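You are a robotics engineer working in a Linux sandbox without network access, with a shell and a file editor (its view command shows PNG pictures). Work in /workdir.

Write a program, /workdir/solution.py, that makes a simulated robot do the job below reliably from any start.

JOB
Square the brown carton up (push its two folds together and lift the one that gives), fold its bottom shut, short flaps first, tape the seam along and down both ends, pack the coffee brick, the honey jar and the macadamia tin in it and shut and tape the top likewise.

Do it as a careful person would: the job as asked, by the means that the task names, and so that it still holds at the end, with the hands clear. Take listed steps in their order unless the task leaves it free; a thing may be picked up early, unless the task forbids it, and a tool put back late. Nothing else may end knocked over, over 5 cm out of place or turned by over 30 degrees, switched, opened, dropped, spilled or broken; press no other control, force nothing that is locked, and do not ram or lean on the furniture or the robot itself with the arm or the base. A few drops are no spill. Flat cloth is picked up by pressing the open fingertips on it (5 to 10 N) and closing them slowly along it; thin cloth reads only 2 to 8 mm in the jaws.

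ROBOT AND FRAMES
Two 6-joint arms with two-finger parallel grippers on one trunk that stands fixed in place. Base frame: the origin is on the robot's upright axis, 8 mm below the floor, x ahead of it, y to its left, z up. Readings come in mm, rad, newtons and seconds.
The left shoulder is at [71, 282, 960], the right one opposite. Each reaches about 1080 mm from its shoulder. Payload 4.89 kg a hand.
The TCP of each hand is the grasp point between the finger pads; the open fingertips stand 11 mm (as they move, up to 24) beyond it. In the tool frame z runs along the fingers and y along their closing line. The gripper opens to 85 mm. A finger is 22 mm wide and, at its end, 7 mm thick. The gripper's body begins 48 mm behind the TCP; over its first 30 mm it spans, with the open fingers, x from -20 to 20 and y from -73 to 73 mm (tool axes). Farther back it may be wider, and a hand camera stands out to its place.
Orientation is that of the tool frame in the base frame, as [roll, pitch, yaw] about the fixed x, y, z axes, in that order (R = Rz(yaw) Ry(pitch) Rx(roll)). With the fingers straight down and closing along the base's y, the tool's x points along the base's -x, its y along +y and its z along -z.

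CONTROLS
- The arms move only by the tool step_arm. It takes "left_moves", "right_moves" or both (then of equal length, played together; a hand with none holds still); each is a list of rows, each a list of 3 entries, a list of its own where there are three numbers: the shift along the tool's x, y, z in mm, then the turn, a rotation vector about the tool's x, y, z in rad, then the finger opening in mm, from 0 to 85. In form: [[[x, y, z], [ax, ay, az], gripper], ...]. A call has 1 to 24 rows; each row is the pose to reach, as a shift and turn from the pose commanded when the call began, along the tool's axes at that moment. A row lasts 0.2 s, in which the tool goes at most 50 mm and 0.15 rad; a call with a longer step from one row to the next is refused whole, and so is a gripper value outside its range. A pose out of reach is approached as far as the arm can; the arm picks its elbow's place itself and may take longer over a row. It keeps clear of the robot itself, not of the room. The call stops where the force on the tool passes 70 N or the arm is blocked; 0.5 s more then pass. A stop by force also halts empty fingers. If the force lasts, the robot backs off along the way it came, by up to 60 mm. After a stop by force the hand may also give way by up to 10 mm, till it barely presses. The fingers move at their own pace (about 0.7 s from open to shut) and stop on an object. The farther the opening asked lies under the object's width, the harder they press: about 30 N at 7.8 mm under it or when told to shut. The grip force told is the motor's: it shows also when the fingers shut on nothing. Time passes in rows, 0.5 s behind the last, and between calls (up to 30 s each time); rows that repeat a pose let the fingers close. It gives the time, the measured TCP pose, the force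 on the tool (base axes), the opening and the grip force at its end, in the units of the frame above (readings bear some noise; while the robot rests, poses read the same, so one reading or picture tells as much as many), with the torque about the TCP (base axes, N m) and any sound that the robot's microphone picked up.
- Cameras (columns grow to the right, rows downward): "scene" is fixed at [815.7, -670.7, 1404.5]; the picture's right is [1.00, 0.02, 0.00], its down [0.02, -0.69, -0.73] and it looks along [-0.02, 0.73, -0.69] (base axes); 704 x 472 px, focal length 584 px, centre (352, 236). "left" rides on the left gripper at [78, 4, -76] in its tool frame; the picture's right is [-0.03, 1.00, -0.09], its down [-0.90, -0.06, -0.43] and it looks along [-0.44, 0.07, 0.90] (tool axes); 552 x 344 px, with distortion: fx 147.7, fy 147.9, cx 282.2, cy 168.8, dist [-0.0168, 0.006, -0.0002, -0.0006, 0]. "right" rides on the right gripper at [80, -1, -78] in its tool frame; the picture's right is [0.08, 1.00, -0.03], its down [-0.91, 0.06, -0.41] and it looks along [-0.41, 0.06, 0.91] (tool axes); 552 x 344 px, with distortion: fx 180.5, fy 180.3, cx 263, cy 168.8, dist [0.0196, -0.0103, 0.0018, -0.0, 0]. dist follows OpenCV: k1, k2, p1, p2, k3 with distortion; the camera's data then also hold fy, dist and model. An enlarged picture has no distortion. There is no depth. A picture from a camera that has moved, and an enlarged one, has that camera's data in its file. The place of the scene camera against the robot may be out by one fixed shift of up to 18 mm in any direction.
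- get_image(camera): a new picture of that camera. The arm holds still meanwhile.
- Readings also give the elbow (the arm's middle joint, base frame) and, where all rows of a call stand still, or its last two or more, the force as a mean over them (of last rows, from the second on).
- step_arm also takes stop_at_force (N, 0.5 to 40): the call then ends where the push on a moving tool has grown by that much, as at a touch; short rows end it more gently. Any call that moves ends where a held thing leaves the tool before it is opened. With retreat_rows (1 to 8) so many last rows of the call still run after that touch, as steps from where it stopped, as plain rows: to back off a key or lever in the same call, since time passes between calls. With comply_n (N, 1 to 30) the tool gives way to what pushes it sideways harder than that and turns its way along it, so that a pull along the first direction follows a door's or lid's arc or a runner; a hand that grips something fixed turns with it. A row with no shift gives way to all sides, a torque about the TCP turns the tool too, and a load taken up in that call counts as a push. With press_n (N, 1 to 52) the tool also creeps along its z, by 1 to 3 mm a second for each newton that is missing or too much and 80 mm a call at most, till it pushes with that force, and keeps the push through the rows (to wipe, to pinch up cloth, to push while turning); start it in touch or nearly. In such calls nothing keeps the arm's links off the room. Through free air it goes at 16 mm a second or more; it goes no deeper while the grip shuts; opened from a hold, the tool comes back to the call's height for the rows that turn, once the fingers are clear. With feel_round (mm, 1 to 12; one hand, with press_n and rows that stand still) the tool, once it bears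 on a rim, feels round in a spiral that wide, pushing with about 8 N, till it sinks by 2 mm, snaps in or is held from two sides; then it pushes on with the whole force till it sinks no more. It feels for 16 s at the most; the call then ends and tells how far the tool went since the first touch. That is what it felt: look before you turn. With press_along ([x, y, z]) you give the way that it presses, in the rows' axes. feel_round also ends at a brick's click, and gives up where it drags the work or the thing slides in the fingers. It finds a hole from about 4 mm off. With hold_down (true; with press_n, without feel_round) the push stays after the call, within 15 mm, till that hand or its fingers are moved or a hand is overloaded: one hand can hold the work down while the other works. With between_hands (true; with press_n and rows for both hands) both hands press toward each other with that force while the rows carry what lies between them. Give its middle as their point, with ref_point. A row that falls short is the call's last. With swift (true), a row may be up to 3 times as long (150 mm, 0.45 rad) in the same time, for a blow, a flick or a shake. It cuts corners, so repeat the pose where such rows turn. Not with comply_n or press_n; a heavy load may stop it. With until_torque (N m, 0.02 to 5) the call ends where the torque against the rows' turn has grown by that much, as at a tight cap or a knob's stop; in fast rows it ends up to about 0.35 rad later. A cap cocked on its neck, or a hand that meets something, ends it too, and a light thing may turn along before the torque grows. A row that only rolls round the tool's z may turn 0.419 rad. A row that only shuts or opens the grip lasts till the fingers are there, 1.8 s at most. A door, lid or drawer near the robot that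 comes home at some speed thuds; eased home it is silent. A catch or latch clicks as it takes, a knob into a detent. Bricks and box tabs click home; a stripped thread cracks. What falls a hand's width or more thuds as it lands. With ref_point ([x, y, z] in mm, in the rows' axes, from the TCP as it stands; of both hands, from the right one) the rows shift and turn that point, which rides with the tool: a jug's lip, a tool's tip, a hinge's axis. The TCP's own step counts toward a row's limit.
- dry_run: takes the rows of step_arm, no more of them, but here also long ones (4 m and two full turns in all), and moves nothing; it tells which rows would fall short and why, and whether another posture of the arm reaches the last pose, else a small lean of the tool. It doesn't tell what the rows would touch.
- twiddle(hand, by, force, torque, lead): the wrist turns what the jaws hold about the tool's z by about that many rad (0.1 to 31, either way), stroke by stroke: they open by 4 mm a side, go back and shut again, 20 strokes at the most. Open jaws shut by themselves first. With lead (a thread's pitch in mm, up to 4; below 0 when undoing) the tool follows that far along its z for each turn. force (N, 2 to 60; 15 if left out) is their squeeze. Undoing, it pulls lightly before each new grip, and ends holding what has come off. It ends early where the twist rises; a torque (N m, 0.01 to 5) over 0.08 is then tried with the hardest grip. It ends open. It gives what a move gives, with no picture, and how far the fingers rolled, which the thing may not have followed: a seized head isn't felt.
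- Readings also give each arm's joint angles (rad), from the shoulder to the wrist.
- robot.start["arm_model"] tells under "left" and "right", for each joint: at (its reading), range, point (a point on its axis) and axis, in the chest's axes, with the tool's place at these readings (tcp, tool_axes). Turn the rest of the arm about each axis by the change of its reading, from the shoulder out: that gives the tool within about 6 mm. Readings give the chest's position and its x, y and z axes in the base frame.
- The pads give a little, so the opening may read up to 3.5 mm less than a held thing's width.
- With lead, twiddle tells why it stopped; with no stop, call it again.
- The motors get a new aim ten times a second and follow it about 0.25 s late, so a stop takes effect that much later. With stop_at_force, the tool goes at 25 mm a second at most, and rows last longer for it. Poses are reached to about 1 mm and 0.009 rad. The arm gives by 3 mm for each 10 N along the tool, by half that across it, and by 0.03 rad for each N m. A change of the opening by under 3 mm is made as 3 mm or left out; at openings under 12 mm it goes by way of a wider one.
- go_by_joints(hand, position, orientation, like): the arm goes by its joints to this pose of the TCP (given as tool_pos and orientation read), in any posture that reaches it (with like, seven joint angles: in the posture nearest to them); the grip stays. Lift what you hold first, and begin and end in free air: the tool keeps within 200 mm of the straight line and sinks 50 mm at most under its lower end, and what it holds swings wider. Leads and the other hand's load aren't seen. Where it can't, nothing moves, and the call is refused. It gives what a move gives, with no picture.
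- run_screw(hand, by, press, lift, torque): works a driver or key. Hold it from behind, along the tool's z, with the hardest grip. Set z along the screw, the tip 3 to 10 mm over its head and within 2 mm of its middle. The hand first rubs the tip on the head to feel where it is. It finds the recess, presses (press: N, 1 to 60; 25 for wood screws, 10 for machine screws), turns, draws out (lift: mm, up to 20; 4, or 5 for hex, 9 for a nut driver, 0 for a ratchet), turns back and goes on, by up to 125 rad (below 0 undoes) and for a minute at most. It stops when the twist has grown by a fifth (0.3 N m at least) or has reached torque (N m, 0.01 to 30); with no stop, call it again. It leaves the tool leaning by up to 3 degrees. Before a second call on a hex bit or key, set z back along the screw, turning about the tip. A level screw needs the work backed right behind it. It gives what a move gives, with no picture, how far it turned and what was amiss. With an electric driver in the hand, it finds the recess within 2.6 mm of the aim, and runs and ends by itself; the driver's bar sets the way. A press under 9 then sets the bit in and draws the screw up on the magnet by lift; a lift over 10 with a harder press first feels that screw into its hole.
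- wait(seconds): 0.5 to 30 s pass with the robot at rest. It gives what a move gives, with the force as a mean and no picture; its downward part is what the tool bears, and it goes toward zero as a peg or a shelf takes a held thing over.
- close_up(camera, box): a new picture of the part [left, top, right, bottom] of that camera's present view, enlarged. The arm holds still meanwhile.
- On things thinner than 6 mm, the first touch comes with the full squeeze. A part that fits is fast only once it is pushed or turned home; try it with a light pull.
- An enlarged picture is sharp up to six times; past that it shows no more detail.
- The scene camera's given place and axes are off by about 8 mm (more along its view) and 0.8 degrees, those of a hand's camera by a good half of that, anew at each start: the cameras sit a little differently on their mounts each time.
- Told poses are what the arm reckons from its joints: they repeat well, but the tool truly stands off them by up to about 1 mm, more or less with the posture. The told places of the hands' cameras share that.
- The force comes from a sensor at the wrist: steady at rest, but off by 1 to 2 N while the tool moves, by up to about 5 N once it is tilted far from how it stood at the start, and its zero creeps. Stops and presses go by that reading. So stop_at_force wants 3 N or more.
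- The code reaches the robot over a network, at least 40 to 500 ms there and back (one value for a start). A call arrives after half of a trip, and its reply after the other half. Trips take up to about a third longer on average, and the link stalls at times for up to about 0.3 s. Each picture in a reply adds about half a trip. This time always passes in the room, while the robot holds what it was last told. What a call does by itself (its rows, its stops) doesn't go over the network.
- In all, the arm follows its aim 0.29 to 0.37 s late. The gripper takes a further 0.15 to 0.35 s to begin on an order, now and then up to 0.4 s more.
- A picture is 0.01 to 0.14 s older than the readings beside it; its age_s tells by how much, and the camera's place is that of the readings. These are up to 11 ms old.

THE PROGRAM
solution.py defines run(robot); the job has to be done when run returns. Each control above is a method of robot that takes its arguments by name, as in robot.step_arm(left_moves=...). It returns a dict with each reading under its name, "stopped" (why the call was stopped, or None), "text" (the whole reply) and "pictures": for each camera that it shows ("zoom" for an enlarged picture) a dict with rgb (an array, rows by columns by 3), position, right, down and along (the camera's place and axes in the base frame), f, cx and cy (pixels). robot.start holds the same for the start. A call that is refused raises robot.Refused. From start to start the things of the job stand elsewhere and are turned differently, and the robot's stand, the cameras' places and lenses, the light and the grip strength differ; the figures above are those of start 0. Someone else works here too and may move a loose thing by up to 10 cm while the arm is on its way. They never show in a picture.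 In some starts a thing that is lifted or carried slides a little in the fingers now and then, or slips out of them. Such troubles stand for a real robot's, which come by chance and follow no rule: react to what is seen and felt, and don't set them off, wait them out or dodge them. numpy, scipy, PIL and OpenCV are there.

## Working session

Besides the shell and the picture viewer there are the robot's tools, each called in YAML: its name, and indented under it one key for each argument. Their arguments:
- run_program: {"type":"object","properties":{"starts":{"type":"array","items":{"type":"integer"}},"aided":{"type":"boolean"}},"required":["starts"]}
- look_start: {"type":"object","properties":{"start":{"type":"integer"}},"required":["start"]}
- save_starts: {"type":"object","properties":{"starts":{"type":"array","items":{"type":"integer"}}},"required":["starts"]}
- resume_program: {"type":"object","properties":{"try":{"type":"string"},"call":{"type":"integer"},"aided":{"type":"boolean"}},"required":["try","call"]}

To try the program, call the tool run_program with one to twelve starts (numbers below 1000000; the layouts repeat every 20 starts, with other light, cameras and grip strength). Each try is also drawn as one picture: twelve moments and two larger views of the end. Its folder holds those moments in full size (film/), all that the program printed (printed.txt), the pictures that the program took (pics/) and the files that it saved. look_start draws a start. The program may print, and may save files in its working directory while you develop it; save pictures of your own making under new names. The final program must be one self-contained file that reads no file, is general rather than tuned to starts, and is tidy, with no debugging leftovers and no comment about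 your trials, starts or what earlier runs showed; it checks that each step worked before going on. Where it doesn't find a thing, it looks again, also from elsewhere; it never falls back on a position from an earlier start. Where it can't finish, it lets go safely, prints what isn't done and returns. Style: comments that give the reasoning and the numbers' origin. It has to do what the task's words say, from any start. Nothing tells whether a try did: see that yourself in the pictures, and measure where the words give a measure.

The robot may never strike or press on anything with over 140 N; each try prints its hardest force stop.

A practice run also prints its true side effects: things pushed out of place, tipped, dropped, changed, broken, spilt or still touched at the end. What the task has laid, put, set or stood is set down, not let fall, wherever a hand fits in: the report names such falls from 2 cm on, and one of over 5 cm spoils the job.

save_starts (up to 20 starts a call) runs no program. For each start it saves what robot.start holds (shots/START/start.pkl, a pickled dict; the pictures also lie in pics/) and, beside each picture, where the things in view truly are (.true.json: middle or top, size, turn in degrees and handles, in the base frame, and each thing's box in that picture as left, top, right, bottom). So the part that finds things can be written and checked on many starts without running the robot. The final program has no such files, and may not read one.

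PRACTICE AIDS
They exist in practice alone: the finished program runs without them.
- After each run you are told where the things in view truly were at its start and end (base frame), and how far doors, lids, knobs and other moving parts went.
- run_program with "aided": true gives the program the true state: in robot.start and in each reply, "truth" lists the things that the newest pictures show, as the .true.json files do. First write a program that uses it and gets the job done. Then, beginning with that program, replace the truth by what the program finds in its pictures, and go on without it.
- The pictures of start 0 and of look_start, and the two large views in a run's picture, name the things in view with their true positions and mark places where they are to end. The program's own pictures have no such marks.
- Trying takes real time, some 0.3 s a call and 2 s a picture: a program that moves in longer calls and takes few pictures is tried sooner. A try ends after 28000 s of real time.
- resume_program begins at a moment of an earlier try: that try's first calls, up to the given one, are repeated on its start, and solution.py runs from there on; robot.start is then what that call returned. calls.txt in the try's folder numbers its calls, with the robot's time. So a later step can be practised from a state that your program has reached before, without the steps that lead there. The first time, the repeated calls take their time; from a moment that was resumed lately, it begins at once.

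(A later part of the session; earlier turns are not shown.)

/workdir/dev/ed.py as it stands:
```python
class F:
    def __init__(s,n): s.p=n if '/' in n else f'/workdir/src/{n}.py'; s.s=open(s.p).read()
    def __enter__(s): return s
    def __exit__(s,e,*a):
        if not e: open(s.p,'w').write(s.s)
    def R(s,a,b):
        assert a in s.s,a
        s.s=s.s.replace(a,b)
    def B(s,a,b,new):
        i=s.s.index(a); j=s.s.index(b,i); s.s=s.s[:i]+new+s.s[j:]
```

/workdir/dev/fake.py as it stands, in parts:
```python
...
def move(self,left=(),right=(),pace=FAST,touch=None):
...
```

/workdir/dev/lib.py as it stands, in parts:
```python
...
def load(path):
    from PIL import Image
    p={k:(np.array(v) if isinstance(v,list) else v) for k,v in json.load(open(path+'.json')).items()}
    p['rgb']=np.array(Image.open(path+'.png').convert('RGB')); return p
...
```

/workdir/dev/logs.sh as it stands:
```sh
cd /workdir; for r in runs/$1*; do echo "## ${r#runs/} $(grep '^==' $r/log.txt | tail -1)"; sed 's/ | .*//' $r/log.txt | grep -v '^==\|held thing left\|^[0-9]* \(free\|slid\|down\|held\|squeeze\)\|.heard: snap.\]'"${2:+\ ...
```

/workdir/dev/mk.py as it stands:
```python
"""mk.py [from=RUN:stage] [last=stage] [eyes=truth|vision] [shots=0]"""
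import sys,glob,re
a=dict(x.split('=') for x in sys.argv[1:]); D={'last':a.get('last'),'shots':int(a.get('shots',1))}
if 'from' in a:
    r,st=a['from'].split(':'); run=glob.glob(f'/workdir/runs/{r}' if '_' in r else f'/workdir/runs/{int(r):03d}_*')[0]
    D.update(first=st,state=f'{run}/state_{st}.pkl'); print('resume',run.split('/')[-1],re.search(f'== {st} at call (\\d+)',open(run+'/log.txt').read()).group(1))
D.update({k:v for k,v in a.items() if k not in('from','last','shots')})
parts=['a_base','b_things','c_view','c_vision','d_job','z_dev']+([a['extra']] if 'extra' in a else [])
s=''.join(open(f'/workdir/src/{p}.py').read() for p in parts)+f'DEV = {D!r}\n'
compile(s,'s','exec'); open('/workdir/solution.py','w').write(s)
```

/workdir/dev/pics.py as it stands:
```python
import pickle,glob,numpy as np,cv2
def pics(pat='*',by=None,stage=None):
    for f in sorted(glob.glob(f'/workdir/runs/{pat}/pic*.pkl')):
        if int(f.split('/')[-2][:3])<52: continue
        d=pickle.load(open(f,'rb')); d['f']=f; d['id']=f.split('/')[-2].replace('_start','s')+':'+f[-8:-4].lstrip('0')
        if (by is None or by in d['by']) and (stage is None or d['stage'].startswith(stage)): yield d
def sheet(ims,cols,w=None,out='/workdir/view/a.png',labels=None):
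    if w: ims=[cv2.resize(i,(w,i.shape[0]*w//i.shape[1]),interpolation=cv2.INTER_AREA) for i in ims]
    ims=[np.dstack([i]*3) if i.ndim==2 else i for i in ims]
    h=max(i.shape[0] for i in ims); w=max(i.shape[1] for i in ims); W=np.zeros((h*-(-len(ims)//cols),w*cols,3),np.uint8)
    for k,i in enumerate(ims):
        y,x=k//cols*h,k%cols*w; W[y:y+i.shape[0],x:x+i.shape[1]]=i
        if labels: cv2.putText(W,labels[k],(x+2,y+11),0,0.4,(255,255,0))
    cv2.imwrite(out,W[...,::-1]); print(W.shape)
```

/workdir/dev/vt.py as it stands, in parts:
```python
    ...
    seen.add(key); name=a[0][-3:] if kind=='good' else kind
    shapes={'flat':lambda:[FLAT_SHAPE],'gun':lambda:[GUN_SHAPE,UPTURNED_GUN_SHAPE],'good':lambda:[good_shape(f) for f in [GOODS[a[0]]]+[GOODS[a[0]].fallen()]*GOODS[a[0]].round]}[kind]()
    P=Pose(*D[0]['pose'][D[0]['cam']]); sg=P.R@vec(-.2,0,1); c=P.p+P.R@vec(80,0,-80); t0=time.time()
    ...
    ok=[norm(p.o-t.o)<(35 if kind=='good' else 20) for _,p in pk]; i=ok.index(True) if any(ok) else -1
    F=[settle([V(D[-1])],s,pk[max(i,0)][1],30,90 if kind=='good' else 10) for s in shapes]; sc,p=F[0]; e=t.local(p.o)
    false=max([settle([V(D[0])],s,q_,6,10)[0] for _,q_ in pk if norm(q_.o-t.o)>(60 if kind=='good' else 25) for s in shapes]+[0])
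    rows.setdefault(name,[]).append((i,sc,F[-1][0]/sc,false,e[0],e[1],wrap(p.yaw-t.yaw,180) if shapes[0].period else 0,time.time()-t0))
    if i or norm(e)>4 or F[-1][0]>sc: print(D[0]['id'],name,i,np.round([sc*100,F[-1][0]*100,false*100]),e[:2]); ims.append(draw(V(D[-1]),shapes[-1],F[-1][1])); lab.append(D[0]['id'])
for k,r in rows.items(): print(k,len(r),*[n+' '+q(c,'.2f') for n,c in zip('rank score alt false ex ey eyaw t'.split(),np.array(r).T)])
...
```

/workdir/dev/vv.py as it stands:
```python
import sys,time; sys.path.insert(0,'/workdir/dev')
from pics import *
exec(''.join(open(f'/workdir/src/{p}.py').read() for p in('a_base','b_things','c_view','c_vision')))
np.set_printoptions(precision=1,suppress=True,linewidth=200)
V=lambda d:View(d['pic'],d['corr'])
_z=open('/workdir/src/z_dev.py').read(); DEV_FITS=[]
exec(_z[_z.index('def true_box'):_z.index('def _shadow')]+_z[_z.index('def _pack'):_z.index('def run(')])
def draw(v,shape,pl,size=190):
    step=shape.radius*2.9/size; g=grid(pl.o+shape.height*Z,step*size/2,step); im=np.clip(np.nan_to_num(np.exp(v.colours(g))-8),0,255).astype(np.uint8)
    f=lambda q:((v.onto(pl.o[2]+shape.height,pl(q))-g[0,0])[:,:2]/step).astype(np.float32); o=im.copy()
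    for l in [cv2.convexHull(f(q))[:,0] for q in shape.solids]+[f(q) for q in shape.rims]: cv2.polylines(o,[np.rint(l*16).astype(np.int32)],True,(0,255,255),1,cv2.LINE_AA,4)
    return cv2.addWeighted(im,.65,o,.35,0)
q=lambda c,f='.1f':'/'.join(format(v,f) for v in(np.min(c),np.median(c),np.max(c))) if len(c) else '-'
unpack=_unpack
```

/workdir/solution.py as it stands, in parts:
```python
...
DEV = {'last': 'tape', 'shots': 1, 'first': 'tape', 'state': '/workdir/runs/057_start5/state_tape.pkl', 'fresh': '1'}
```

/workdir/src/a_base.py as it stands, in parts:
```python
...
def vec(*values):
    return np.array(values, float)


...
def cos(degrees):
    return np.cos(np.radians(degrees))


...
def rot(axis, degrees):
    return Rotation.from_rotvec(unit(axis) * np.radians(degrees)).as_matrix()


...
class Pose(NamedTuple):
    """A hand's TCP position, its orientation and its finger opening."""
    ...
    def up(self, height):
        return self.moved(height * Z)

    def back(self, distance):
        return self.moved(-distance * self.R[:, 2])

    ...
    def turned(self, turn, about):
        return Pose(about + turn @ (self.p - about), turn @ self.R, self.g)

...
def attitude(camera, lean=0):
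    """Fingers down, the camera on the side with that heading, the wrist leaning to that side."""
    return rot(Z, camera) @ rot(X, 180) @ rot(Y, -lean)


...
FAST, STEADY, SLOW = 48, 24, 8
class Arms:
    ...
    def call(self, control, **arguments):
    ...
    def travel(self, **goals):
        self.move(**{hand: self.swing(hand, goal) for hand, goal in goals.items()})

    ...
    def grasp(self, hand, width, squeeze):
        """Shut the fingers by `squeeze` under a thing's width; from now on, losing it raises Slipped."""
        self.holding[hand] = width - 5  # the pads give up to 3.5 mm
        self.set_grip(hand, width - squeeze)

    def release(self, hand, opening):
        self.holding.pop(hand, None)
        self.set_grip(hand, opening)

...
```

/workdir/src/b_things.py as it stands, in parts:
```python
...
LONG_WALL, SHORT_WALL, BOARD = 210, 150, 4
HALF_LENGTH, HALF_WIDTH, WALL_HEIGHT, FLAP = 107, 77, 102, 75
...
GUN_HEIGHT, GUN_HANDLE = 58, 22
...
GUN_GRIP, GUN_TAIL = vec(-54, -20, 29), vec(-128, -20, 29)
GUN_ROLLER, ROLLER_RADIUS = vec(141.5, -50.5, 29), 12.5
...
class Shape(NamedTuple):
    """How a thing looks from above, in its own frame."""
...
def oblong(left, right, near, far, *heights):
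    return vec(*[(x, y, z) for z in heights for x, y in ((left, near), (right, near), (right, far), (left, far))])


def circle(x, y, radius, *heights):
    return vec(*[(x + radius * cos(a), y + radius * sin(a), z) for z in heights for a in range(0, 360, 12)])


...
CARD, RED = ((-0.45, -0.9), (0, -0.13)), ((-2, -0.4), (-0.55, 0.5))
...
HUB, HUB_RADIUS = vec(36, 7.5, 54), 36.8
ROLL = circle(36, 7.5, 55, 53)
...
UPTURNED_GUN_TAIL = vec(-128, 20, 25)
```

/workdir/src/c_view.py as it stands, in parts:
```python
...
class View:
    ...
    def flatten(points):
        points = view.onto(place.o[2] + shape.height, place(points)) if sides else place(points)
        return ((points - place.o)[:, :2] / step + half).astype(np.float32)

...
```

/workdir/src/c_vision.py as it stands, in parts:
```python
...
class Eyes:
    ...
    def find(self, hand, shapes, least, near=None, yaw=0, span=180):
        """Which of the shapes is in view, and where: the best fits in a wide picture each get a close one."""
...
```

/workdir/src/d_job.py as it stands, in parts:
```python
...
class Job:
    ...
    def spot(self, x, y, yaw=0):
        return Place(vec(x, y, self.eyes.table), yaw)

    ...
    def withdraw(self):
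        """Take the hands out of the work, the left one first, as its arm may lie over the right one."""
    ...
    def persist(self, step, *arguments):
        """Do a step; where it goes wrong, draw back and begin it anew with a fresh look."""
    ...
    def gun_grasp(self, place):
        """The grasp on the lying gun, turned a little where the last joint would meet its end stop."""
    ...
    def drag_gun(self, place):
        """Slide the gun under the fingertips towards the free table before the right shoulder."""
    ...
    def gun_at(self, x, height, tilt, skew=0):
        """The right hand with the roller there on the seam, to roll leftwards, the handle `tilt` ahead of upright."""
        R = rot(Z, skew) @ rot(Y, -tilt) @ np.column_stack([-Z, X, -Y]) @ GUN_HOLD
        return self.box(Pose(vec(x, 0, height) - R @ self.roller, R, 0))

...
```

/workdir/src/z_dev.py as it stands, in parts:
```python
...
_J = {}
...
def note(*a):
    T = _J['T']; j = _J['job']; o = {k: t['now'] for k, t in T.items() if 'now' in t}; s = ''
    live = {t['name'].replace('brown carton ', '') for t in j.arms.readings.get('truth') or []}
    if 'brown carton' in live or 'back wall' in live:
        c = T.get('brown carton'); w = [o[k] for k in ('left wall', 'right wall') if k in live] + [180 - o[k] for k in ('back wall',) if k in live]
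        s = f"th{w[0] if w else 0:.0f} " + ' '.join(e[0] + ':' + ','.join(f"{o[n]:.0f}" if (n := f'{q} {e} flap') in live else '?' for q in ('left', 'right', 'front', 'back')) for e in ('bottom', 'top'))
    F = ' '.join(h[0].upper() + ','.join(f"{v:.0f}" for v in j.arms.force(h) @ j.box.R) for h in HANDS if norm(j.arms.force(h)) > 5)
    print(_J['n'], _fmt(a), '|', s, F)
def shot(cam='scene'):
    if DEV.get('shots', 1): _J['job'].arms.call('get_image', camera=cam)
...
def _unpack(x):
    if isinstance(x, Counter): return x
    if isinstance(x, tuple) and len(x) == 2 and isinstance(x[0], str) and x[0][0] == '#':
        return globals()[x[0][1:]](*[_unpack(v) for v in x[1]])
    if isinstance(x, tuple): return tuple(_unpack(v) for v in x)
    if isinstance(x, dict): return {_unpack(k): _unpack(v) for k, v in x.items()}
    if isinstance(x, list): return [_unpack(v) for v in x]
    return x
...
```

resume_program:
  try: "057_start5"
  call: 212
  aided: true

```text
start 5: the program crashed; ended at 385 s after 0 calls; force stops 0; side effects: farm carton back bottom is still touched; farm carton front bottom is still touched; picture: runs/058_start5/film.png
truly, at the start (base frame, mm): brown carton middle [837.0, -157.0, 744.0], turned -117.0 degrees; coffee brick middle [933.0, 181.0, 767.0], turned -12.0 degrees; brown carton inside top [797.0, -137.0, 820.0], turned -117.0 degrees; honey jar middle [774.0, 53.0, 775.0], turned 77.0 degrees; macadamia tin middle [779.0, 184.0, 771.0], turned 48.0 degrees; brown carton back bottom flap middle [689.0, -249.0, 753.0], turned to 0.0 degrees (shut 90.0, open 0.0); brown carton right bottom flap middle [679.0, -278.0, 746.0], turned to -0.0 degrees (shut 90.0, open 0.0); brown carton back wall middle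 [768.0, -290.0, 753.0], turned to 178.0 degrees (shut 90.0, open 0.0); brown carton back top flap middle [847.0, -331.0, 753.0], turned to 0.0 degrees (shut 90.0, open 0.0); brown carton front bottom flap middle [758.0, -116.0, 744.0], turned to 0.0 degrees (shut 90.0, open 0.0); brown carton left bottom flap middle [775.0, -91.0, 750.0], turned to 0.0 degrees (shut 90.0, open 0.0); brown carton left wall middle [851.0, -130.0, 750.0], turned to 2.0 degrees (shut 90.0, open 0.0); red tape gun middle [859.0, -468.0, 771.0], turned -8.0 degrees; brown carton front top flap middle [916.0, -198.0, 744.0], turned to 0.0 degrees (shut 90.0, open 0.0); brown carton left top flap middle [926.0, -169.0, 750.0], turned to 0.0 degrees (shut 90.0, open 0.0)
truly, at the end (base frame, mm): coffee brick middle [910.0, 275.0, 767.0], turned 0.0 degrees; brown carton inside top [814.0, -28.0, 913.0], turned -57.0 degrees; honey jar middle [770.0, 335.0, 775.0], turned 91.0 degrees; macadamia tin middle [749.0, 235.0, 771.0], turned 63.0 degrees; brown carton left bottom flap middle [776.0, 33.0, 915.0], turned to 89.6 degrees (shut 90.0, open 0.0); brown carton left wall middle [754.0, 64.0, 868.0], turned to 92.4 degrees (shut 90.0, open 0.0); brown carton back bottom flap middle [843.0, -1.0, 920.0], turned to 87.8 degrees (shut 90.0, open 0.0); brown carton front bottom flap middle [782.0, -49.0, 920.0], turned to 88.0 degrees (shut 90.0, open 0.0); brown carton back wall middle [875.0, 20.0, 868.0], turned to 87.6 degrees (shut 90.0, open 0.0); brown carton right bottom flap middle [849.0, -84.0, 915.0], turned to 89.6 degrees (shut 90.0, open 0.0); brown carton left top flap middle [754.0, 64.0, 783.0], turned to 0.0 degrees (shut 90.0, open 0.0); brown carton back top flap middle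 [875.0, 19.0, 779.0], turned to 0.5 degrees (shut 90.0, open 0.0); brown carton front top flap middle [751.0, -69.0, 779.0], turned to 1.4 degrees (shut 90.0, open 0.0); brown carton right wall middle [871.0, -114.0, 868.0], turned to 92.4 degrees (shut 90.0, open 0.0); brown carton right top flap middle [871.0, -114.0, 783.0], turned to 1.2 degrees (shut 90.0, open 0.0); carton leaflet middle [1210.0, -169.0, 874.0], turned -89.0 degrees
truly, parts that move: brown carton back bottom flap turns from 90 (shut) to 0 (open) degrees: 0 at the start, -0.1 to 90.3 on the way, 87.8 at the end; brown carton right bottom flap turns from 90 (shut) to 0 (open) degrees: -0 at the start, -0 to 91.1 on the way, 89.6 at the end; brown carton back wall turns from 90 (shut) to 0 (open) degrees: 178 at the start, 45 to 178 on the way, 87.6 at the end; brown carton back top flap turns from 90 (shut) to 0 (open) degrees: 0 at the start, 0 to 1 on the way, 0.5 at the end; brown carton front bottom flap turns from 90 (shut) to 0 (open) degrees: 0 at the start, 0 to 90.3 on the way, 88 at the end; brown carton left bottom flap turns from 90 (shut) to 0 (open) degrees: 0 at the start, 0 to 91.2 on the way, 89.6 at the end; brown carton left wall turns from 90 (shut) to 0 (open) degrees: 2 at the start, 2 to 135 on the way, 92.4 at the end; brown carton front top flap turns from 90 (shut) to 0 (open) degrees: 0 at the start, -0.4 to 1.6 on the way, 1.4 at the end
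Traceback (most recent call last):
  File "solution.py", line 1570, in run
    _J.update(n=0, T={}, L={}, stage='', seen=[]); job = _J['job'] = Job(robot); raw = {n.rstrip('!'): n for n in Job.STEPS}; names = list(raw)
                                                                     ~~~^^^^^^^
  File "solution.py", line 748, in __init__
    self.eyes = Eyes(self.arms)
                ~~~~^^^^^^^^^^^
  File "solution.py", line 653, in __init__
    self.wide = {hand: (View(arms.readings['pictures'][hand]), arms.pose(hand)) for hand in HANDS}
                             ~~~~~~~~~~~~~~~~~~~~~~~~~^^^^^^
KeyError: 'left'
```

```bash
cd /workdir && sh dev/logs.sh 058
```

```text
## 058_start5 
```

```bash
cd /workdir && PYTHONPATH=dev python3 - <<'E'
from ed import F
with F('z_dev') as f:
    f.R("    _J.update(n=0,","    if DEV.get('state'): robot.start['pictures'] = {h: v[0].picture for h, v in _unpack(pickle.load(open(DEV['state'], 'rb')))['eyes']['wide'].items()}\n    _J.update(n=0,")
E
python3 dev/mk.py from=057_start5:tape last=tape fresh=1
```

```text
resume 057_start5 188
```

resume_program:
  try: "057_start5"
  call: 212
  aided: true

```text
start 5: the program ran to its end; ended at 550 s after 100 calls; force stops 0; side effects: farm carton back bottom is still touched; farm carton front bottom is still touched; picture: runs/059_start5/film.png
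truly, at the start (base frame, mm): brown carton middle [837.0, -157.0, 744.0], turned -117.0 degrees; coffee brick middle [933.0, 181.0, 767.0], turned -12.0 degrees; brown carton inside top [797.0, -137.0, 820.0], turned -117.0 degrees; honey jar middle [774.0, 53.0, 775.0], turned 77.0 degrees; macadamia tin middle [779.0, 184.0, 771.0], turned 48.0 degrees; brown carton back bottom flap middle [689.0, -249.0, 753.0], turned to 0.0 degrees (shut 90.0, open 0.0); brown carton right bottom flap middle [679.0, -278.0, 746.0], turned to -0.0 degrees (shut 90.0, open 0.0); brown carton back wall middle [768.0, -290.0, 753.0], turned to 178.0 degrees (shut 90.0, open 0.0); brown carton back top flap middle [847.0, -331.0, 753.0], turned to 0.0 degrees (shut 90.0, open 0.0); brown carton front bottom flap middle [758.0, -116.0, 744.0], turned to 0.0 degrees (shut 90.0, open 0.0); brown carton left bottom flap middle [775.0, -91.0, 750.0], turned to 0.0 degrees (shut 90.0, open 0.0); brown carton left wall middle [851.0, -130.0, 750.0], turned to 2.0 degrees (shut 90.0, open 0.0); red tape gun middle [859.0, -468.0, 771.0], turned -8.0 degrees; brown carton front top flap middle [916.0, -198.0, 744.0], turned to 0.0 degrees (shut 90.0, open 0.0); brown carton left top flap middle [926.0, -169.0, 750.0], turned to 0.0 degrees (shut 90.0, open 0.0)
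truly, at the end (base frame, mm): brown carton middle [751.0, -70.0, 868.0], turned -57.0 degrees; coffee brick middle [910.0, 275.0, 767.0], turned 0.0 degrees; brown carton inside top [815.0, -28.0, 913.0], turned -57.0 degrees; macadamia tin middle [749.0, 235.0, 771.0], turned 63.0 degrees; brown carton left bottom flap middle [777.0, 33.0, 915.0], turned to 90.0 degrees (shut 90.0, open 0.0); brown carton left wall middle [755.0, 64.0, 868.0], turned to 92.4 degrees (shut 90.0, open 0.0); brown carton back bottom flap middle [844.0, -1.0, 919.0], turned to 90.3 degrees (shut 90.0, open 0.0); brown carton front bottom flap middle [783.0, -49.0, 919.0], turned to 90.3 degrees (shut 90.0, open 0.0); red tape gun middle [834.0, -442.0, 791.0], turned 20.0 degrees; brown carton back wall middle [876.0, 20.0, 868.0], turned to 87.6 degrees (shut 90.0, open 0.0); brown carton right bottom flap middle [850.0, -83.0, 915.0], turned to 90.0 degrees (shut 90.0, open 0.0); brown carton left top flap middle [755.0, 64.0, 783.0], turned to 0.0 degrees (shut 90.0, open 0.0); brown carton back top flap middle [876.0, 19.0, 779.0], turned to 1.0 degrees (shut 90.0, open 0.0); brown carton front top flap middle [751.0, -70.0, 779.0], turned to 0.7 degrees (shut 90.0, open 0.0); brown carton right wall middle [872.0, -114.0, 868.0], turned to 92.4 degrees (shut 90.0, open 0.0); brown carton right top flap middle [871.0, -113.0, 783.0], turned to 1.9 degrees (shut 90.0, open 0.0)
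truly, parts that move: brown carton back bottom flap turns from 90 (shut) to 0 (open) degrees: 0 at the start, 0 to 90.3 on the way, 90.3 at the end; brown carton right bottom flap turns from 90 (shut) to 0 (open) degrees: -0 at the start, -0 to 90 on the way, 90 at the end; brown carton back wall turns from 90 (shut) to 0 (open) degrees: 178 at the start, 87.6 to 178 on the way, 87.6 at the end; brown carton back top flap turns from 90 (shut) to 0 (open) degrees: 0 at the start, 0 to 1.4 on the way, 1 at the end; brown carton front bottom flap turns from 90 (shut) to 0 (open) degrees: 0 at the start, 0 to 90.3 on the way, 90.3 at the end; brown carton left bottom flap turns from 90 (shut) to 0 (open) degrees: 0 at the start, 0 to 90 on the way, 90 at the end; brown carton left wall turns from 90 (shut) to 0 (open) degrees: 2 at the start, 2 to 92.4 on the way, 92.4 at the end; brown carton front top flap turns from 90 (shut) to 0 (open) degrees: 0 at the start, 0 to 1.2 on the way, 0.7 at the end
```

```bash
cd /workdir && sh dev/logs.sh 059; cat > dev/scenes.py <<'E'
from pics import *
import sys
D=[d for d in pics(sys.argv[1]) if d['cam']=='scene'][int(sys.argv[2]) if len(sys.argv)>2 else 0:][:8]
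sheet([d['pic']['rgb'] for d in D],4,380,labels=[d['id'] for d in D])
E
python3 dev/scenes.py '059*'
```

```text
## 059_start5 == tape at call 188 t=384.3
 [189] ['heard: snap, thud']; see[193] gun None true (927,-464,97) 90 [[0.38, 0.04], [0.38, 0.2], [0.39, 0.17]]; see[198] gun None true (927,-464,97) 90 [[0.22, 0.26], [0.26, 0.22], [0.26, 0.1]]; see[201] gun (933,-458,82) true (927,-464,97) 90 [[0.44, 0.27]];206 hangs; see[221] gun None true (834,-442,20) 90 [[0.28, 0.31], [0.25, 0.32], [0.27, 0.29]]; see[224] gun (842,-446,5) true (834,-442,20) 90 [[0.48, 0.27]]; see[230] gun None true (834,-442,20) 90 [[0.16, 0.36], [0.16, 0.36], [0.16, 0.13]];tape: the tape gun is not where it was; trying again;230 trouble tape:1464 lay_tape:1423 take_gun:1349; see[240] gun None true (834,-442,20) 90 [[0.28, 0.33], [0.28, 0.32], [0.2, 0.33]]; see[243] gun (842,-446,6) true (834,-442,20) 90 [[0.48, 0.23]]; see[249] gun None true (834,-442,20) 90 [[0.16, 0.36], [0.16, 0.36], [0.16, 0.13]];tape: the tape gun is not where it was; trying again;249 trouble tape:1464 lay_tape:1423 take_gun:1349; see[259] gun None true (834,-442,20) 90 [[0.28, 0.32], [0.28, 0.33], [0.16, 0.32]]; see[262] gun (843,-448,5) true (834,-442,20) 90 [[0.48, 0.27]]; see[268] gun None true (834,-442,20) 90 [[0.17, 0.36], [0.16, 0.37], [0.16, 0.35]];tape: the tape gun is not where it was; trying again;268 trouble tape:1464 lay_tape:1423 take_gun:1349; see[278] gun None true (834,-442,20) 90 [[0.28, 0.32], [0.29, 0.31], [0.19, 0.32]]; see[281] gun (842,-447,5) true (834,-442,20) 90 [[0.47, 0.27]]; see[287] gun None true (834,-442,20) 90 [[0.16, 0.36], [0.16, 0.37], [0.15, 0.14]];FAIL Trouble('the tape gun is not where it was') ['persist:857', 'tape:1464', 'lay_tape:1423', 'take_gun:1349'];288 fail;
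(508, 1520, 3)
```

```bash
cd /workdir && cat > /tmp/a.py <<'E'
import sys; sys.path.insert(0,'dev')
from vv import *
D=[d for d in pics('059*') if d['cam']=='scene'][:4]
A={int(d['id'].split(':')[1]):d for d in pics('059*')}
D+=[A[i] for i in (191,201,224,228)]
print(A[224]['L']['red tape gun'])
sheet([d['pic']['rgb'] for d in D],4,380,labels=[d['id'] for d in D])
E
python3 /tmp/a.py
```

```text
{'name': 'red tape gun', 'centre': [834.0, -442.0, 791.0], 'size': [307.0, 125.0, 58.0], 'yaw': 20.0, 'tilt': 90, 'foot_top_z': [678.0, 905.0], 'handles': [[746.0, -473.0, 774.0]]}
(508, 1520, 3)
```

View /workdir/view/a.png

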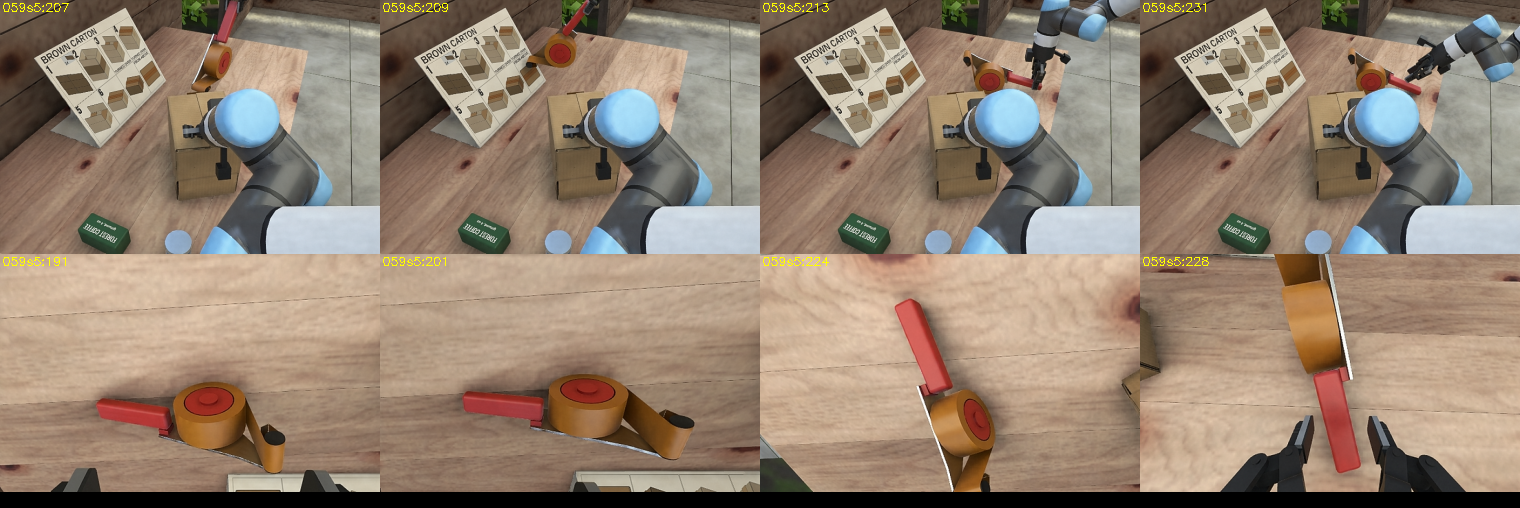

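```bash
cd /workdir && PYTHONPATH=dev python3 - <<'E'
from ed import F
with F('b_things') as f:
    f.s=f.s[:f.s.index("ROLL = circle")]+'''HANDLE, ROLL = oblong(-153, -25, -31, -9, 12, 46), circle(*HUB[:2], 55, 5, 53)
PLATE = vec((-39, -35, 0), (139, -57, 0), (145, -48, 0), (65, 21, 0), (-39, 21, 0))
# The ways that the gun comes to rest, as its tilt about its length and the rise of its head: on its
# plate, upside down, on edge on its roll, and on edge on its back.
GUN_RESTS = {0: 0, 180: 4, -90: 22, 90: 6}


def resting(points, tilt):
    """Points of the gun when it rests with that tilt."""
    turn = rot(Y, -GUN_RESTS[tilt]) @ rot(X, tilt)
    middle, lowest = turn @ (GUN_HEIGHT / 2 * Z), (np.vstack([HANDLE, ROLL, PLATE]) @ turn[2]).min()
    return points @ turn.T - (*middle[:2], lowest)


def gun_shape(tilt):
    if tilt == 0:
        red, other = [HANDLE, circle(*HUB[:2], HUB_RADIUS, HUB[2])], [ROLL[30:]]
    elif tilt == 180:  # the plate hides most of the hub and the roll
        red, other = [np.minimum(HANDLE, (-39, 0, 46)), vec((4, 22, 4), (67, 22, 4), (36, 42, 4))], [PLATE, ROLL[1:14]]
    else:
        red, other = [HANDLE], [ROLL, circle(*GUN_ROLLER[:2], ROLLER_RADIUS, 5, 53)]
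    return Shape(52, 360, [resting(part, tilt) for part in red], [resting(part, tilt) for part in other], RED)
'''
    f.R("    rims: list  # further edges","    rims: list  # further convex outlines")
with F('c_view') as f:
    f.R("""[:, 0] for solid in shape.solids]
    for outline in outlines:""","""[:, 0] for solid in shape.solids + shape.rims]
    for outline in outlines[:len(shape.solids)]:""")
    f.R("outlines + [flatten(rim) for rim in shape.rims]:","outlines:")
with F('c_vision') as f:
    f.B('        """The gun\'s place, and whether',"    def gun_slip",'''        """The gun's place, and the tilt that it rests with."""
        found = self.find(hand, [gun_shape(tilt) for tilt in GUN_RESTS], 0.45, near)
        return found and (found[1], list(GUN_RESTS)[found[0]])

''')
    f.R("else 10)","else 20)")
with F('d_job') as f:
    f.R("def drag_gun(self, place):","def drag_gun(self, place, tilt):")
    f.R("top = place((25, 0, GUN_HEIGHT))","top = place((30, 0, max(GUN_HEIGHT, resting(ROLL, tilt)[:, 2].max())))")
    f.R("self.drag_gun(place)","self.drag_gun(place, tilt)")
    f.R("tail = UPTURNED_GUN_TAIL if upturned else GUN_TAIL","tail = vec(*resting(GUN_TAIL, tilt)[:2], 27)  # the shut fingertips just clear the table")
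    f.R("""[grasp.up(2)])
        arms.grasp('right', GUN_HANDLE, GUN_HANDLE)
""","""[grasp])
        arms.grasp('right', GUN_HANDLE, GUN_HANDLE)
        if tilt % 180:  # on edge, it only has to be tipped
            held, edge = arms.aim['right'].up(25), place((0, np.sign(tilt) * GUN_HEIGHT / 2, 0))
            arms.move(right=[held.turned(rot(place.R[:, 0], -part * tilt), edge) for part in (0, 0.2, 0.4, 0.55)], pace=SLOW); shot()
            arms.release('right', 50)
            return arms.move(right=[arms.aim['right'].back(40), arms.aim['right'].back(60).up(130)], pace=SLOW)
""")
    f.R("(camera + 180 * upturned) % 360","(camera + tilt) % 360")
    f.R("upturned","tilt")
E
sed -i "s/\[GUN_SHAPE,UPTURNED_GUN_SHAPE\]/[gun_shape(t) for t in GUN_RESTS]/; s/else 10) for s in shapes\]; sc,p=F\[0\]/else 20) for s in shapes]; sc,p=max(F,key=lambda f:f[0]) if kind=='gun' else F[0]/; s/or F\[-1\]\[0\]>sc: print(D\[0\]\['id'\],name,i,np.round(\[sc\*100,F\[-1\]\[0\]\*100,false\*100\]),e\[:2\])/or max(f[0] for f in F)>F[0][0]: print(D[0]['id'],name,i,np.round([f[0]*100 for f in F]),e[:2],round(wrap(p.yaw-t.yaw)))/" dev/vt.py; python3 dev/vt.py '05[79]_start5' gun;  python3 dev/mk.py from=057_start5:tape last=tape fresh=1
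```

```text
057s5:25 gun 0 [83. 20. 21. 17.] [3.1 2.9] 0
057s5:219 gun 0 [19. 62. 25. 17.] [ 0.9 -3. ] 0
059s5:190 gun 0 [40. 13. 76. 47.] [1.2 1.2] 0
059s5:195 gun 0 [26. 18. 70. 43.] [1.1 1. ] 0
059s5:200 gun 1 [44. 33. 71. 50.] [1.8 1.4] 0
059s5:218 gun 0 [28. 31. 66. 68.] [-0.  -2.2] -1
059s5:223 gun 1 [49. 28. 65. 49.] [1.4 0.8] 1
059s5:227 gun 0 [17. 34. 62. 51.] [2.1 1.4] 0
059s5:237 gun 0 [27. 28. 70. 66.] [0.5 1.2] 1
gun 10 rank 0.00/0.00/1.00 score 0.62/0.70/0.83 alt 0.20/0.66/1.00 false 0.32/0.53/0.62 ex -0.04/1.30/3.11 ey -3.05/1.21/2.89 eyaw -0.80/0.22/0.57 t 6.80/7.75/8.66
(382, 1528, 3)
resume 057_start5 188
```

```bash
cd /workdir && PYTHONPATH=dev python3 - <<'E'
from ed import F
with F('c_vision') as f:
    f.R("        found = self.find(hand, [gun_shape(tilt) for tilt in GUN_RESTS], 0.45, near)","        shapes = [gun_shape(tilt) for tilt in GUN_RESTS]\n        found = self.find(hand, shapes[:1], 0.62, near) or self.find(hand, shapes, 0.45, near)")
with F('d_job') as f:
    f.R("""        for _ in range(4):
            grasp = self.gun_grasp(place)
            if tilt or not grasp or abs""","""        for _ in range(5):
            grasp = self.gun_grasp(place)
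            if tilt or not grasp or abs""")
E
python3 dev/mk.py from=057_start5:tape last=tape fresh=1
```

```text
resume 057_start5 188
```

resume_program:
  try: "057_start5"
  call: 212
  aided: true

```text
start 5: the program ran to its end; ended at 696 s after 256 calls; force stops 0; side effects: farm gun on the floor; farm carton back bottom is still touched; farm carton front bottom is still touched; picture: runs/060_start5/film.png
truly, at the start (base frame, mm): brown carton middle [837.0, -157.0, 744.0], turned -117.0 degrees; coffee brick middle [933.0, 181.0, 767.0], turned -12.0 degrees; brown carton inside top [797.0, -137.0, 820.0], turned -117.0 degrees; honey jar middle [774.0, 53.0, 775.0], turned 77.0 degrees; macadamia tin middle [779.0, 184.0, 771.0], turned 48.0 degrees; brown carton back bottom flap middle [689.0, -249.0, 753.0], turned to 0.0 degrees (shut 90.0, open 0.0); brown carton right bottom flap middle [679.0, -278.0, 746.0], turned to -0.0 degrees (shut 90.0, open 0.0); brown carton back wall middle [768.0, -290.0, 753.0], turned to 178.0 degrees (shut 90.0, open 0.0); brown carton back top flap middle [847.0, -331.0, 753.0], turned to 0.0 degrees (shut 90.0, open 0.0); brown carton front bottom flap middle [758.0, -116.0, 744.0], turned to 0.0 degrees (shut 90.0, open 0.0); brown carton left bottom flap middle [775.0, -91.0, 750.0], turned to 0.0 degrees (shut 90.0, open 0.0); brown carton left wall middle [851.0, -130.0, 750.0], turned to 2.0 degrees (shut 90.0, open 0.0); red tape gun middle [859.0, -468.0, 771.0], turned -8.0 degrees; brown carton front top flap middle [916.0, -198.0, 744.0], turned to 0.0 degrees (shut 90.0, open 0.0); brown carton left top flap middle [926.0, -169.0, 750.0], turned to 0.0 degrees (shut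 90.0, open 0.0)
truly, at the end (base frame, mm): brown carton middle [751.0, -70.0, 868.0], turned -57.0 degrees; coffee brick middle [910.0, 275.0, 767.0], turned 0.0 degrees; brown carton inside top [815.0, -28.0, 913.0], turned -57.0 degrees; honey jar middle [770.0, 335.0, 775.0], turned 91.0 degrees; macadamia tin middle [749.0, 235.0, 771.0], turned 63.0 degrees; brown carton left bottom flap middle [777.0, 33.0, 915.0], turned to 90.0 degrees (shut 90.0, open 0.0); brown carton left wall middle [755.0, 64.0, 868.0], turned to 92.4 degrees (shut 90.0, open 0.0); brown carton back bottom flap middle [844.0, -2.0, 919.0], turned to 90.3 degrees (shut 90.0, open 0.0); brown carton front bottom flap middle [783.0, -49.0, 919.0], turned to 90.3 degrees (shut 90.0, open 0.0); brown carton back wall middle [876.0, 19.0, 868.0], turned to 87.6 degrees (shut 90.0, open 0.0); brown carton right bottom flap middle [850.0, -84.0, 915.0], turned to 90.0 degrees (shut 90.0, open 0.0); brown carton left top flap middle [755.0, 64.0, 783.0], turned to 0.0 degrees (shut 90.0, open 0.0); brown carton back top flap middle [875.0, 19.0, 779.0], turned to 0.7 degrees (shut 90.0, open 0.0); brown carton front top flap middle [751.0, -70.0, 779.0], turned to 0.9 degrees (shut 90.0, open 0.0); brown carton right wall middle [872.0, -115.0, 868.0], turned to 92.4 degrees (shut 90.0, open 0.0)
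truly, parts that move: brown carton back bottom flap turns from 90 (shut) to 0 (open) degrees: 0 at the start, 0 to 90.3 on the way, 90.3 at the end; brown carton right bottom flap turns from 90 (shut) to 0 (open) degrees: -0 at the start, -0 to 90 on the way, 90 at the end; brown carton back wall turns from 90 (shut) to 0 (open) degrees: 178 at the start, 87.6 to 178 on the way, 87.6 at the end; brown carton back top flap turns from 90 (shut) to 0 (open) degrees: 0 at the start, 0 to 1.6 on the way, 0.7 at the end; brown carton front bottom flap turns from 90 (shut) to 0 (open) degrees: 0 at the start, 0 to 90.3 on the way, 90.3 at the end; brown carton left bottom flap turns from 90 (shut) to 0 (open) degrees: 0 at the start, 0 to 90 on the way, 90 at the end; brown carton left wall turns from 90 (shut) to 0 (open) degrees: 2 at the start, 2 to 92.4 on the way, 92.4 at the end; brown carton front top flap turns from 90 (shut) to 0 (open) degrees: 0 at the start, 0 to 1.2 on the way, 0.9 at the end
```

```bash
cd /workdir && sh dev/logs.sh 060; python3 dev/scenes.py '060*'
```

```text
## 060_start5 == tape at call 188 t=384.3
 [189] ['heard: snap, thud']; see[195] gun ODD (1025,-455,124) true (1027,-458,123) 90 [[0.29], [0.23], [0.28], [0.29, 0.15, 0.75, 0.49]];206 dragged; see[213] gun ODD (992,-467,132) true (994,-469,131) 90 [[0.22], [0.17], [0.13], [0.21, 0.19, 0.71, 0.43]];226 dragged; see[233] gun ODD (845,-548,172) true (844,-550,172) 176 [[0.21], [0.2], [0.12], [0.2, 0.67, 0.29, 0.23]];238 hangs; [247] ['heard: thud']; see[257] gun None true None [[0.04], [0.04], [0.03], [0.04, 0.04, 0.03, 0.04], [0.04, 0.04, 0.03, 0.04], [0.04, 0.04, 0.04, 0.04]]; see[266] gun None true None [[0.04], [0.05], [0.03], [0.06, 0.05, 0.05, 0.06], [0.05, 0.05, 0.03, 0.05], [0.06,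 0.05, 0.05, 0.06]]; see[275] gun None true None [[0.05], [0.06], [0.04], [0.06, 0.06, 0.06, 0.07], [0.04, 0.05, 0.02, 0.03], [0.05, 0.07, 0.04, 0.07]]; see[284] gun None true None [[0.05], [0.05], [0.05], [0.03, 0.07, 0.06, 0.06], [0.03, 0.07, 0.04, 0.05], [0.04, 0.05, 0.04, 0.06]]; see[293] gun None true None [[0.05], [0.04], [0.04], [0.05, 0.04, 0.04, 0.03], [0.05, 0.05, 0.04, 0.03], [0.05, 0.04, 0.04, 0.04]];tape: the tape gun is nowhere to be seen; trying again;293 trouble tape:1485 lay_tape:1444 take_gun:1361 find_gun:1300 search:814; see[307] gun None true None [[0.04], [0.04], [0.03], [0.04, 0.04, 0.04, 0.04], [0.03, 0.04, 0.04, 0.03], [0.04, 0.04, 0.03, 0.04]]; see[316] gun None true None [[0.04], [0.05], [0.03], [0.06, 0.06, 0.05, 0.05], [0.06, 0.06, 0.05, 0.06], [0.05, 0.05, 0.03, 0.05]]; see[325] gun None true None [[0.05], [0.06], [0.05], [0.05, 0.07, 0.06, 0.07], [0.05, 0.08, 0.05, 0.07], [0.04, 0.04, 0.03, 0.04]]; see[334] gun None true None [[0.04], [0.05], [0.05], [0.03, 0.07, 0.06, 0.06], [0.03, 0.07, 0.08, 0.07], [0.03, 0.07, 0.05, 0.05]]; see[343] gun None true None [[0.05], [0.04], [0.04], [0.05, 0.04, 0.04, 0.03], [0.03, 0.06, 0.04, 0.04], [0.05, 0.06, 0.03, 0.04]];tape: the tape gun is nowhere to be seen; trying again;343 trouble tape:1485 lay_tape:1444 take_gun:1356 find_gun:1300 search:814; see[357] gun None true None [[0.04], [0.04], [0.03], [0.04, 0.04, 0.03, 0.03], [0.03, 0.04, 0.04, 0.04], [0.04, 0.04, 0.04, 0.04]]; see[366] gun None true None [[0.04], [0.05], [0.03], [0.06, 0.06, 0.05, 0.06], [0.05, 0.06, 0.06, 0.06], [0.04, 0.05, 0.03, 0.05]]; see[375] gun None true None [[0.05], [0.06], [0.05], [0.06, 0.07, 0.06, 0.06], [0.05, 0.07, 0.05, 0.07], [0.04, 0.05, 0.02, 0.03]]; see[384] gun None true None [[0.04], [0.05], [0.03], [0.03, 0.07, 0.06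, 0.06], [0.03, 0.07, 0.07, 0.06], [0.03, 0.07, 0.05, 0.05]]; see[393] gun None true None [[0.05], [0.04], [0.04], [0.05, 0.04, 0.03, 0.03], [0.05, 0.05, 0.04, 0.03], [0.03, 0.04, 0.04, 0.05]];tape: the tape gun is nowhere to be seen; trying again;393 trouble tape:1485 lay_tape:1444 take_gun:1356 find_gun:1300 search:814; see[407] gun None true None [[0.04], [0.04], [0.03], [0.04, 0.04, 0.03, 0.03], [0.03, 0.04, 0.04, 0.03], [0.04, 0.04, 0.04, 0.04]]; see[416] gun None true None [[0.04], [0.05], [0.03], [0.06, 0.06, 0.05, 0.06], [0.05, 0.06, 0.05, 0.06], [0.05, 0.05, 0.03, 0.05]]; see[425] gun None true None [[0.05], [0.06], [0.06], [0.06, 0.07, 0.06, 0.07], [0.05, 0.08, 0.05, 0.07], [0.04, 0.05, 0.02, 0.03]]; see[434] gun None true None [[0.04], [0.05], [0.05], [0.03, 0.07, 0.06, 0.06], [0.03, 0.07, 0.08, 0.07], [0.03, 0.07, 0.05, 0.05]]; see[443] gun None true None [[0.05], [0.04], [0.04], [0.05, 0.04, 0.03, 0.03], [0.05, 0.05, 0.04, 0.03], [0.05, 0.04, 0.04, 0.05]];FAIL Trouble('the tape gun is nowhere to be seen') ['persist:873', 'tape:1485', 'lay_tape:1444', 'take_gun:1356', 'find_gun:1300', 'search:814'];444 fail;
(508, 1520, 3)
```

View /workdir/view/a.png

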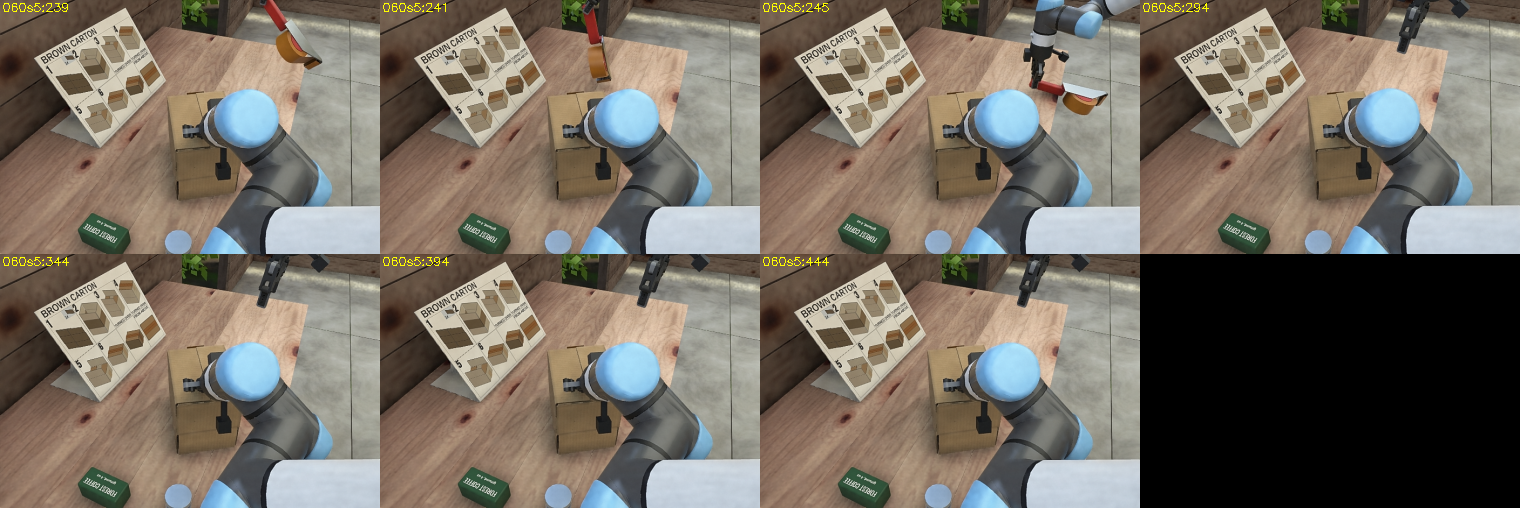

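```bash
cd /workdir && sed -i 's/; echo; done/ | cut -c1-2200; echo; done/' dev/logs.sh; sed -n 260,274p runs/060_start5/calls.txt | tr '\n' ' '
```

```text
260 453.9 s step_arm 261 455.7 s step_arm 262 459.7 s step_arm 263 459.8 s get_image 264 462.1 s step_arm 265 462.2 s get_image 266 467.8 s step_arm 267 473.4 s step_arm 268 475.1 s step_arm 269 475.3 s get_image 270 478.3 s step_arm 271 479.4 s step_arm 272 480.8 s step_arm 273 482.7 s step_arm 274 482.8 s close_up 
```

```bash
cd /workdir && PYTHONPATH=dev python3 - <<'E'
from ed import F
with F('d_job') as f:
    f.R("        # The roller is 283 mm from the pads.  Hanging, it is trailed onto the table, so that it tips the right way.\n","        # The roller is 283 mm from the pads.\n")
    f.R("""        laying = [self.spot(830""","""        # The pads hold it up to 40 degrees off plumb, so the hand leans back first to swivel it past that.
        arms.travel(right=self.spot(820, -430, 90)(Pose(325 * Z, attitude(camera, 48 * cos(camera)), 0))); shot()
        laying = [self.spot(830""")
with F('z_dev') as f:
    f.R("tilt or '', sc)","tilt or '', *(sc[-1] if r else [np.max(s) for s in sc]))")
E
cat > src/x_test.py <<'E'

def drops(self):
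    arms = self.arms; crease = self.crease; top, end = crease + BOARD / 2 + ROLLER_RADIUS, HALF_LENGTH + BOARD / 2 + ROLLER_RADIUS
    for way in ([(200, 150, -35)], [(200, 150, -35), (end + 20, top + 14, -15), (100, top + 14, 0)]):
        self.persist(self.take_gun)
        arms.travel(right=self.gun_at(*way[0])); arms.move(right=[self.gun_at(*w) for w in way])
        arms.release('right', 50); arms.call('wait', seconds=1); note('DROP')
        self.withdraw()
Job.drops = drops
E
python3 dev/mk.py from=057_start5:tape steps=drops,tape fresh=1 extra=x_test
```

```text
resume 057_start5 188
```

resume_program:
  try: "057_start5"
  call: 212
  aided: true

```text
start 5: the program ran to its end; ended at 910 s after 277 calls; force stops 0; side effects: none; picture: runs/061_start5/film.png
truly, at the start (base frame, mm): brown carton middle [837.0, -157.0, 744.0], turned -117.0 degrees; coffee brick middle [933.0, 181.0, 767.0], turned -12.0 degrees; brown carton inside top [797.0, -137.0, 820.0], turned -117.0 degrees; honey jar middle [774.0, 53.0, 775.0], turned 77.0 degrees; macadamia tin middle [779.0, 184.0, 771.0], turned 48.0 degrees; brown carton back bottom flap middle [689.0, -249.0, 753.0], turned to 0.0 degrees (shut 90.0, open 0.0); brown carton right bottom flap middle [679.0, -278.0, 746.0], turned to -0.0 degrees (shut 90.0, open 0.0); brown carton back wall middle [768.0, -290.0, 753.0], turned to 178.0 degrees (shut 90.0, open 0.0); brown carton back top flap middle [847.0, -331.0, 753.0], turned to 0.0 degrees (shut 90.0, open 0.0); brown carton front bottom flap middle [758.0, -116.0, 744.0], turned to 0.0 degrees (shut 90.0, open 0.0); brown carton left bottom flap middle [775.0, -91.0, 750.0], turned to 0.0 degrees (shut 90.0, open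 0.0); brown carton left wall middle [851.0, -130.0, 750.0], turned to 2.0 degrees (shut 90.0, open 0.0); red tape gun middle [859.0, -468.0, 771.0], turned -8.0 degrees; brown carton front top flap middle [916.0, -198.0, 744.0], turned to 0.0 degrees (shut 90.0, open 0.0); brown carton left top flap middle [926.0, -169.0, 750.0], turned to 0.0 degrees (shut 90.0, open 0.0)
truly, at the end (base frame, mm): brown carton middle [752.0, -69.0, 868.0], turned -57.0 degrees; coffee brick middle [910.0, 275.0, 767.0], turned 0.0 degrees; brown carton inside top [816.0, -27.0, 913.0], turned -57.0 degrees; honey jar middle [770.0, 335.0, 775.0], turned 91.0 degrees; macadamia tin middle [749.0, 235.0, 771.0], turned 63.0 degrees; brown carton front bottom flap middle [784.0, -48.0, 919.0], turned to 90.3 degrees (shut 90.0, open 0.0); brown carton back bottom flap middle [846.0, -1.0, 919.0], turned to 90.3 degrees (shut 90.0, open 0.0); brown carton left bottom flap middle [778.0, 34.0, 915.0], turned to 90.0 degrees (shut 90.0, open 0.0); brown carton right bottom flap middle [851.0, -83.0, 915.0], turned to 90.0 degrees (shut 90.0, open 0.0); brown carton left wall middle [756.0, 65.0, 868.0], turned to 92.2 degrees (shut 90.0, open 0.0); brown carton right wall middle [874.0, -114.0, 868.0], turned to 92.2 degrees (shut 90.0, open 0.0); brown carton back wall middle [878.0, 20.0, 868.0], turned to 87.8 degrees (shut 90.0, open 0.0); brown carton front top flap middle [752.0, -69.0, 779.0], turned to 0.1 degrees (shut 90.0, open 0.0); brown carton left top flap middle [756.0, 65.0, 783.0], turned to 0.0 degrees (shut 90.0, open 0.0); brown carton back top flap middle [877.0, 19.0, 779.0], turned to 1.6 degrees (shut 90.0, open 0.0)
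truly, parts that move: brown carton back bottom flap turns from 90 (shut) to 0 (open) degrees: 0 at the start, 0 to 90.3 on the way, 90.3 at the end; brown carton right bottom flap turns from 90 (shut) to 0 (open) degrees: -0 at the start, -0 to 90 on the way, 90 at the end; brown carton back wall turns from 90 (shut) to 0 (open) degrees: 178 at the start, 87.6 to 178 on the way, 87.8 at the end; brown carton back top flap turns from 90 (shut) to 0 (open) degrees: 0 at the start, 0 to 1.7 on the way, 1.6 at the end; brown carton front bottom flap turns from 90 (shut) to 0 (open) degrees: 0 at the start, 0 to 90.3 on the way, 90.3 at the end; brown carton left bottom flap turns from 90 (shut) to 0 (open) degrees: 0 at the start, 0 to 90 on the way, 90 at the end; brown carton left wall turns from 90 (shut) to 0 (open) degrees: 2 at the start, 2 to 92.4 on the way, 92.2 at the end; brown carton front top flap turns from 90 (shut) to 0 (open) degrees: 0 at the start, 0 to 1.2 on the way, 0.1 at the end
```

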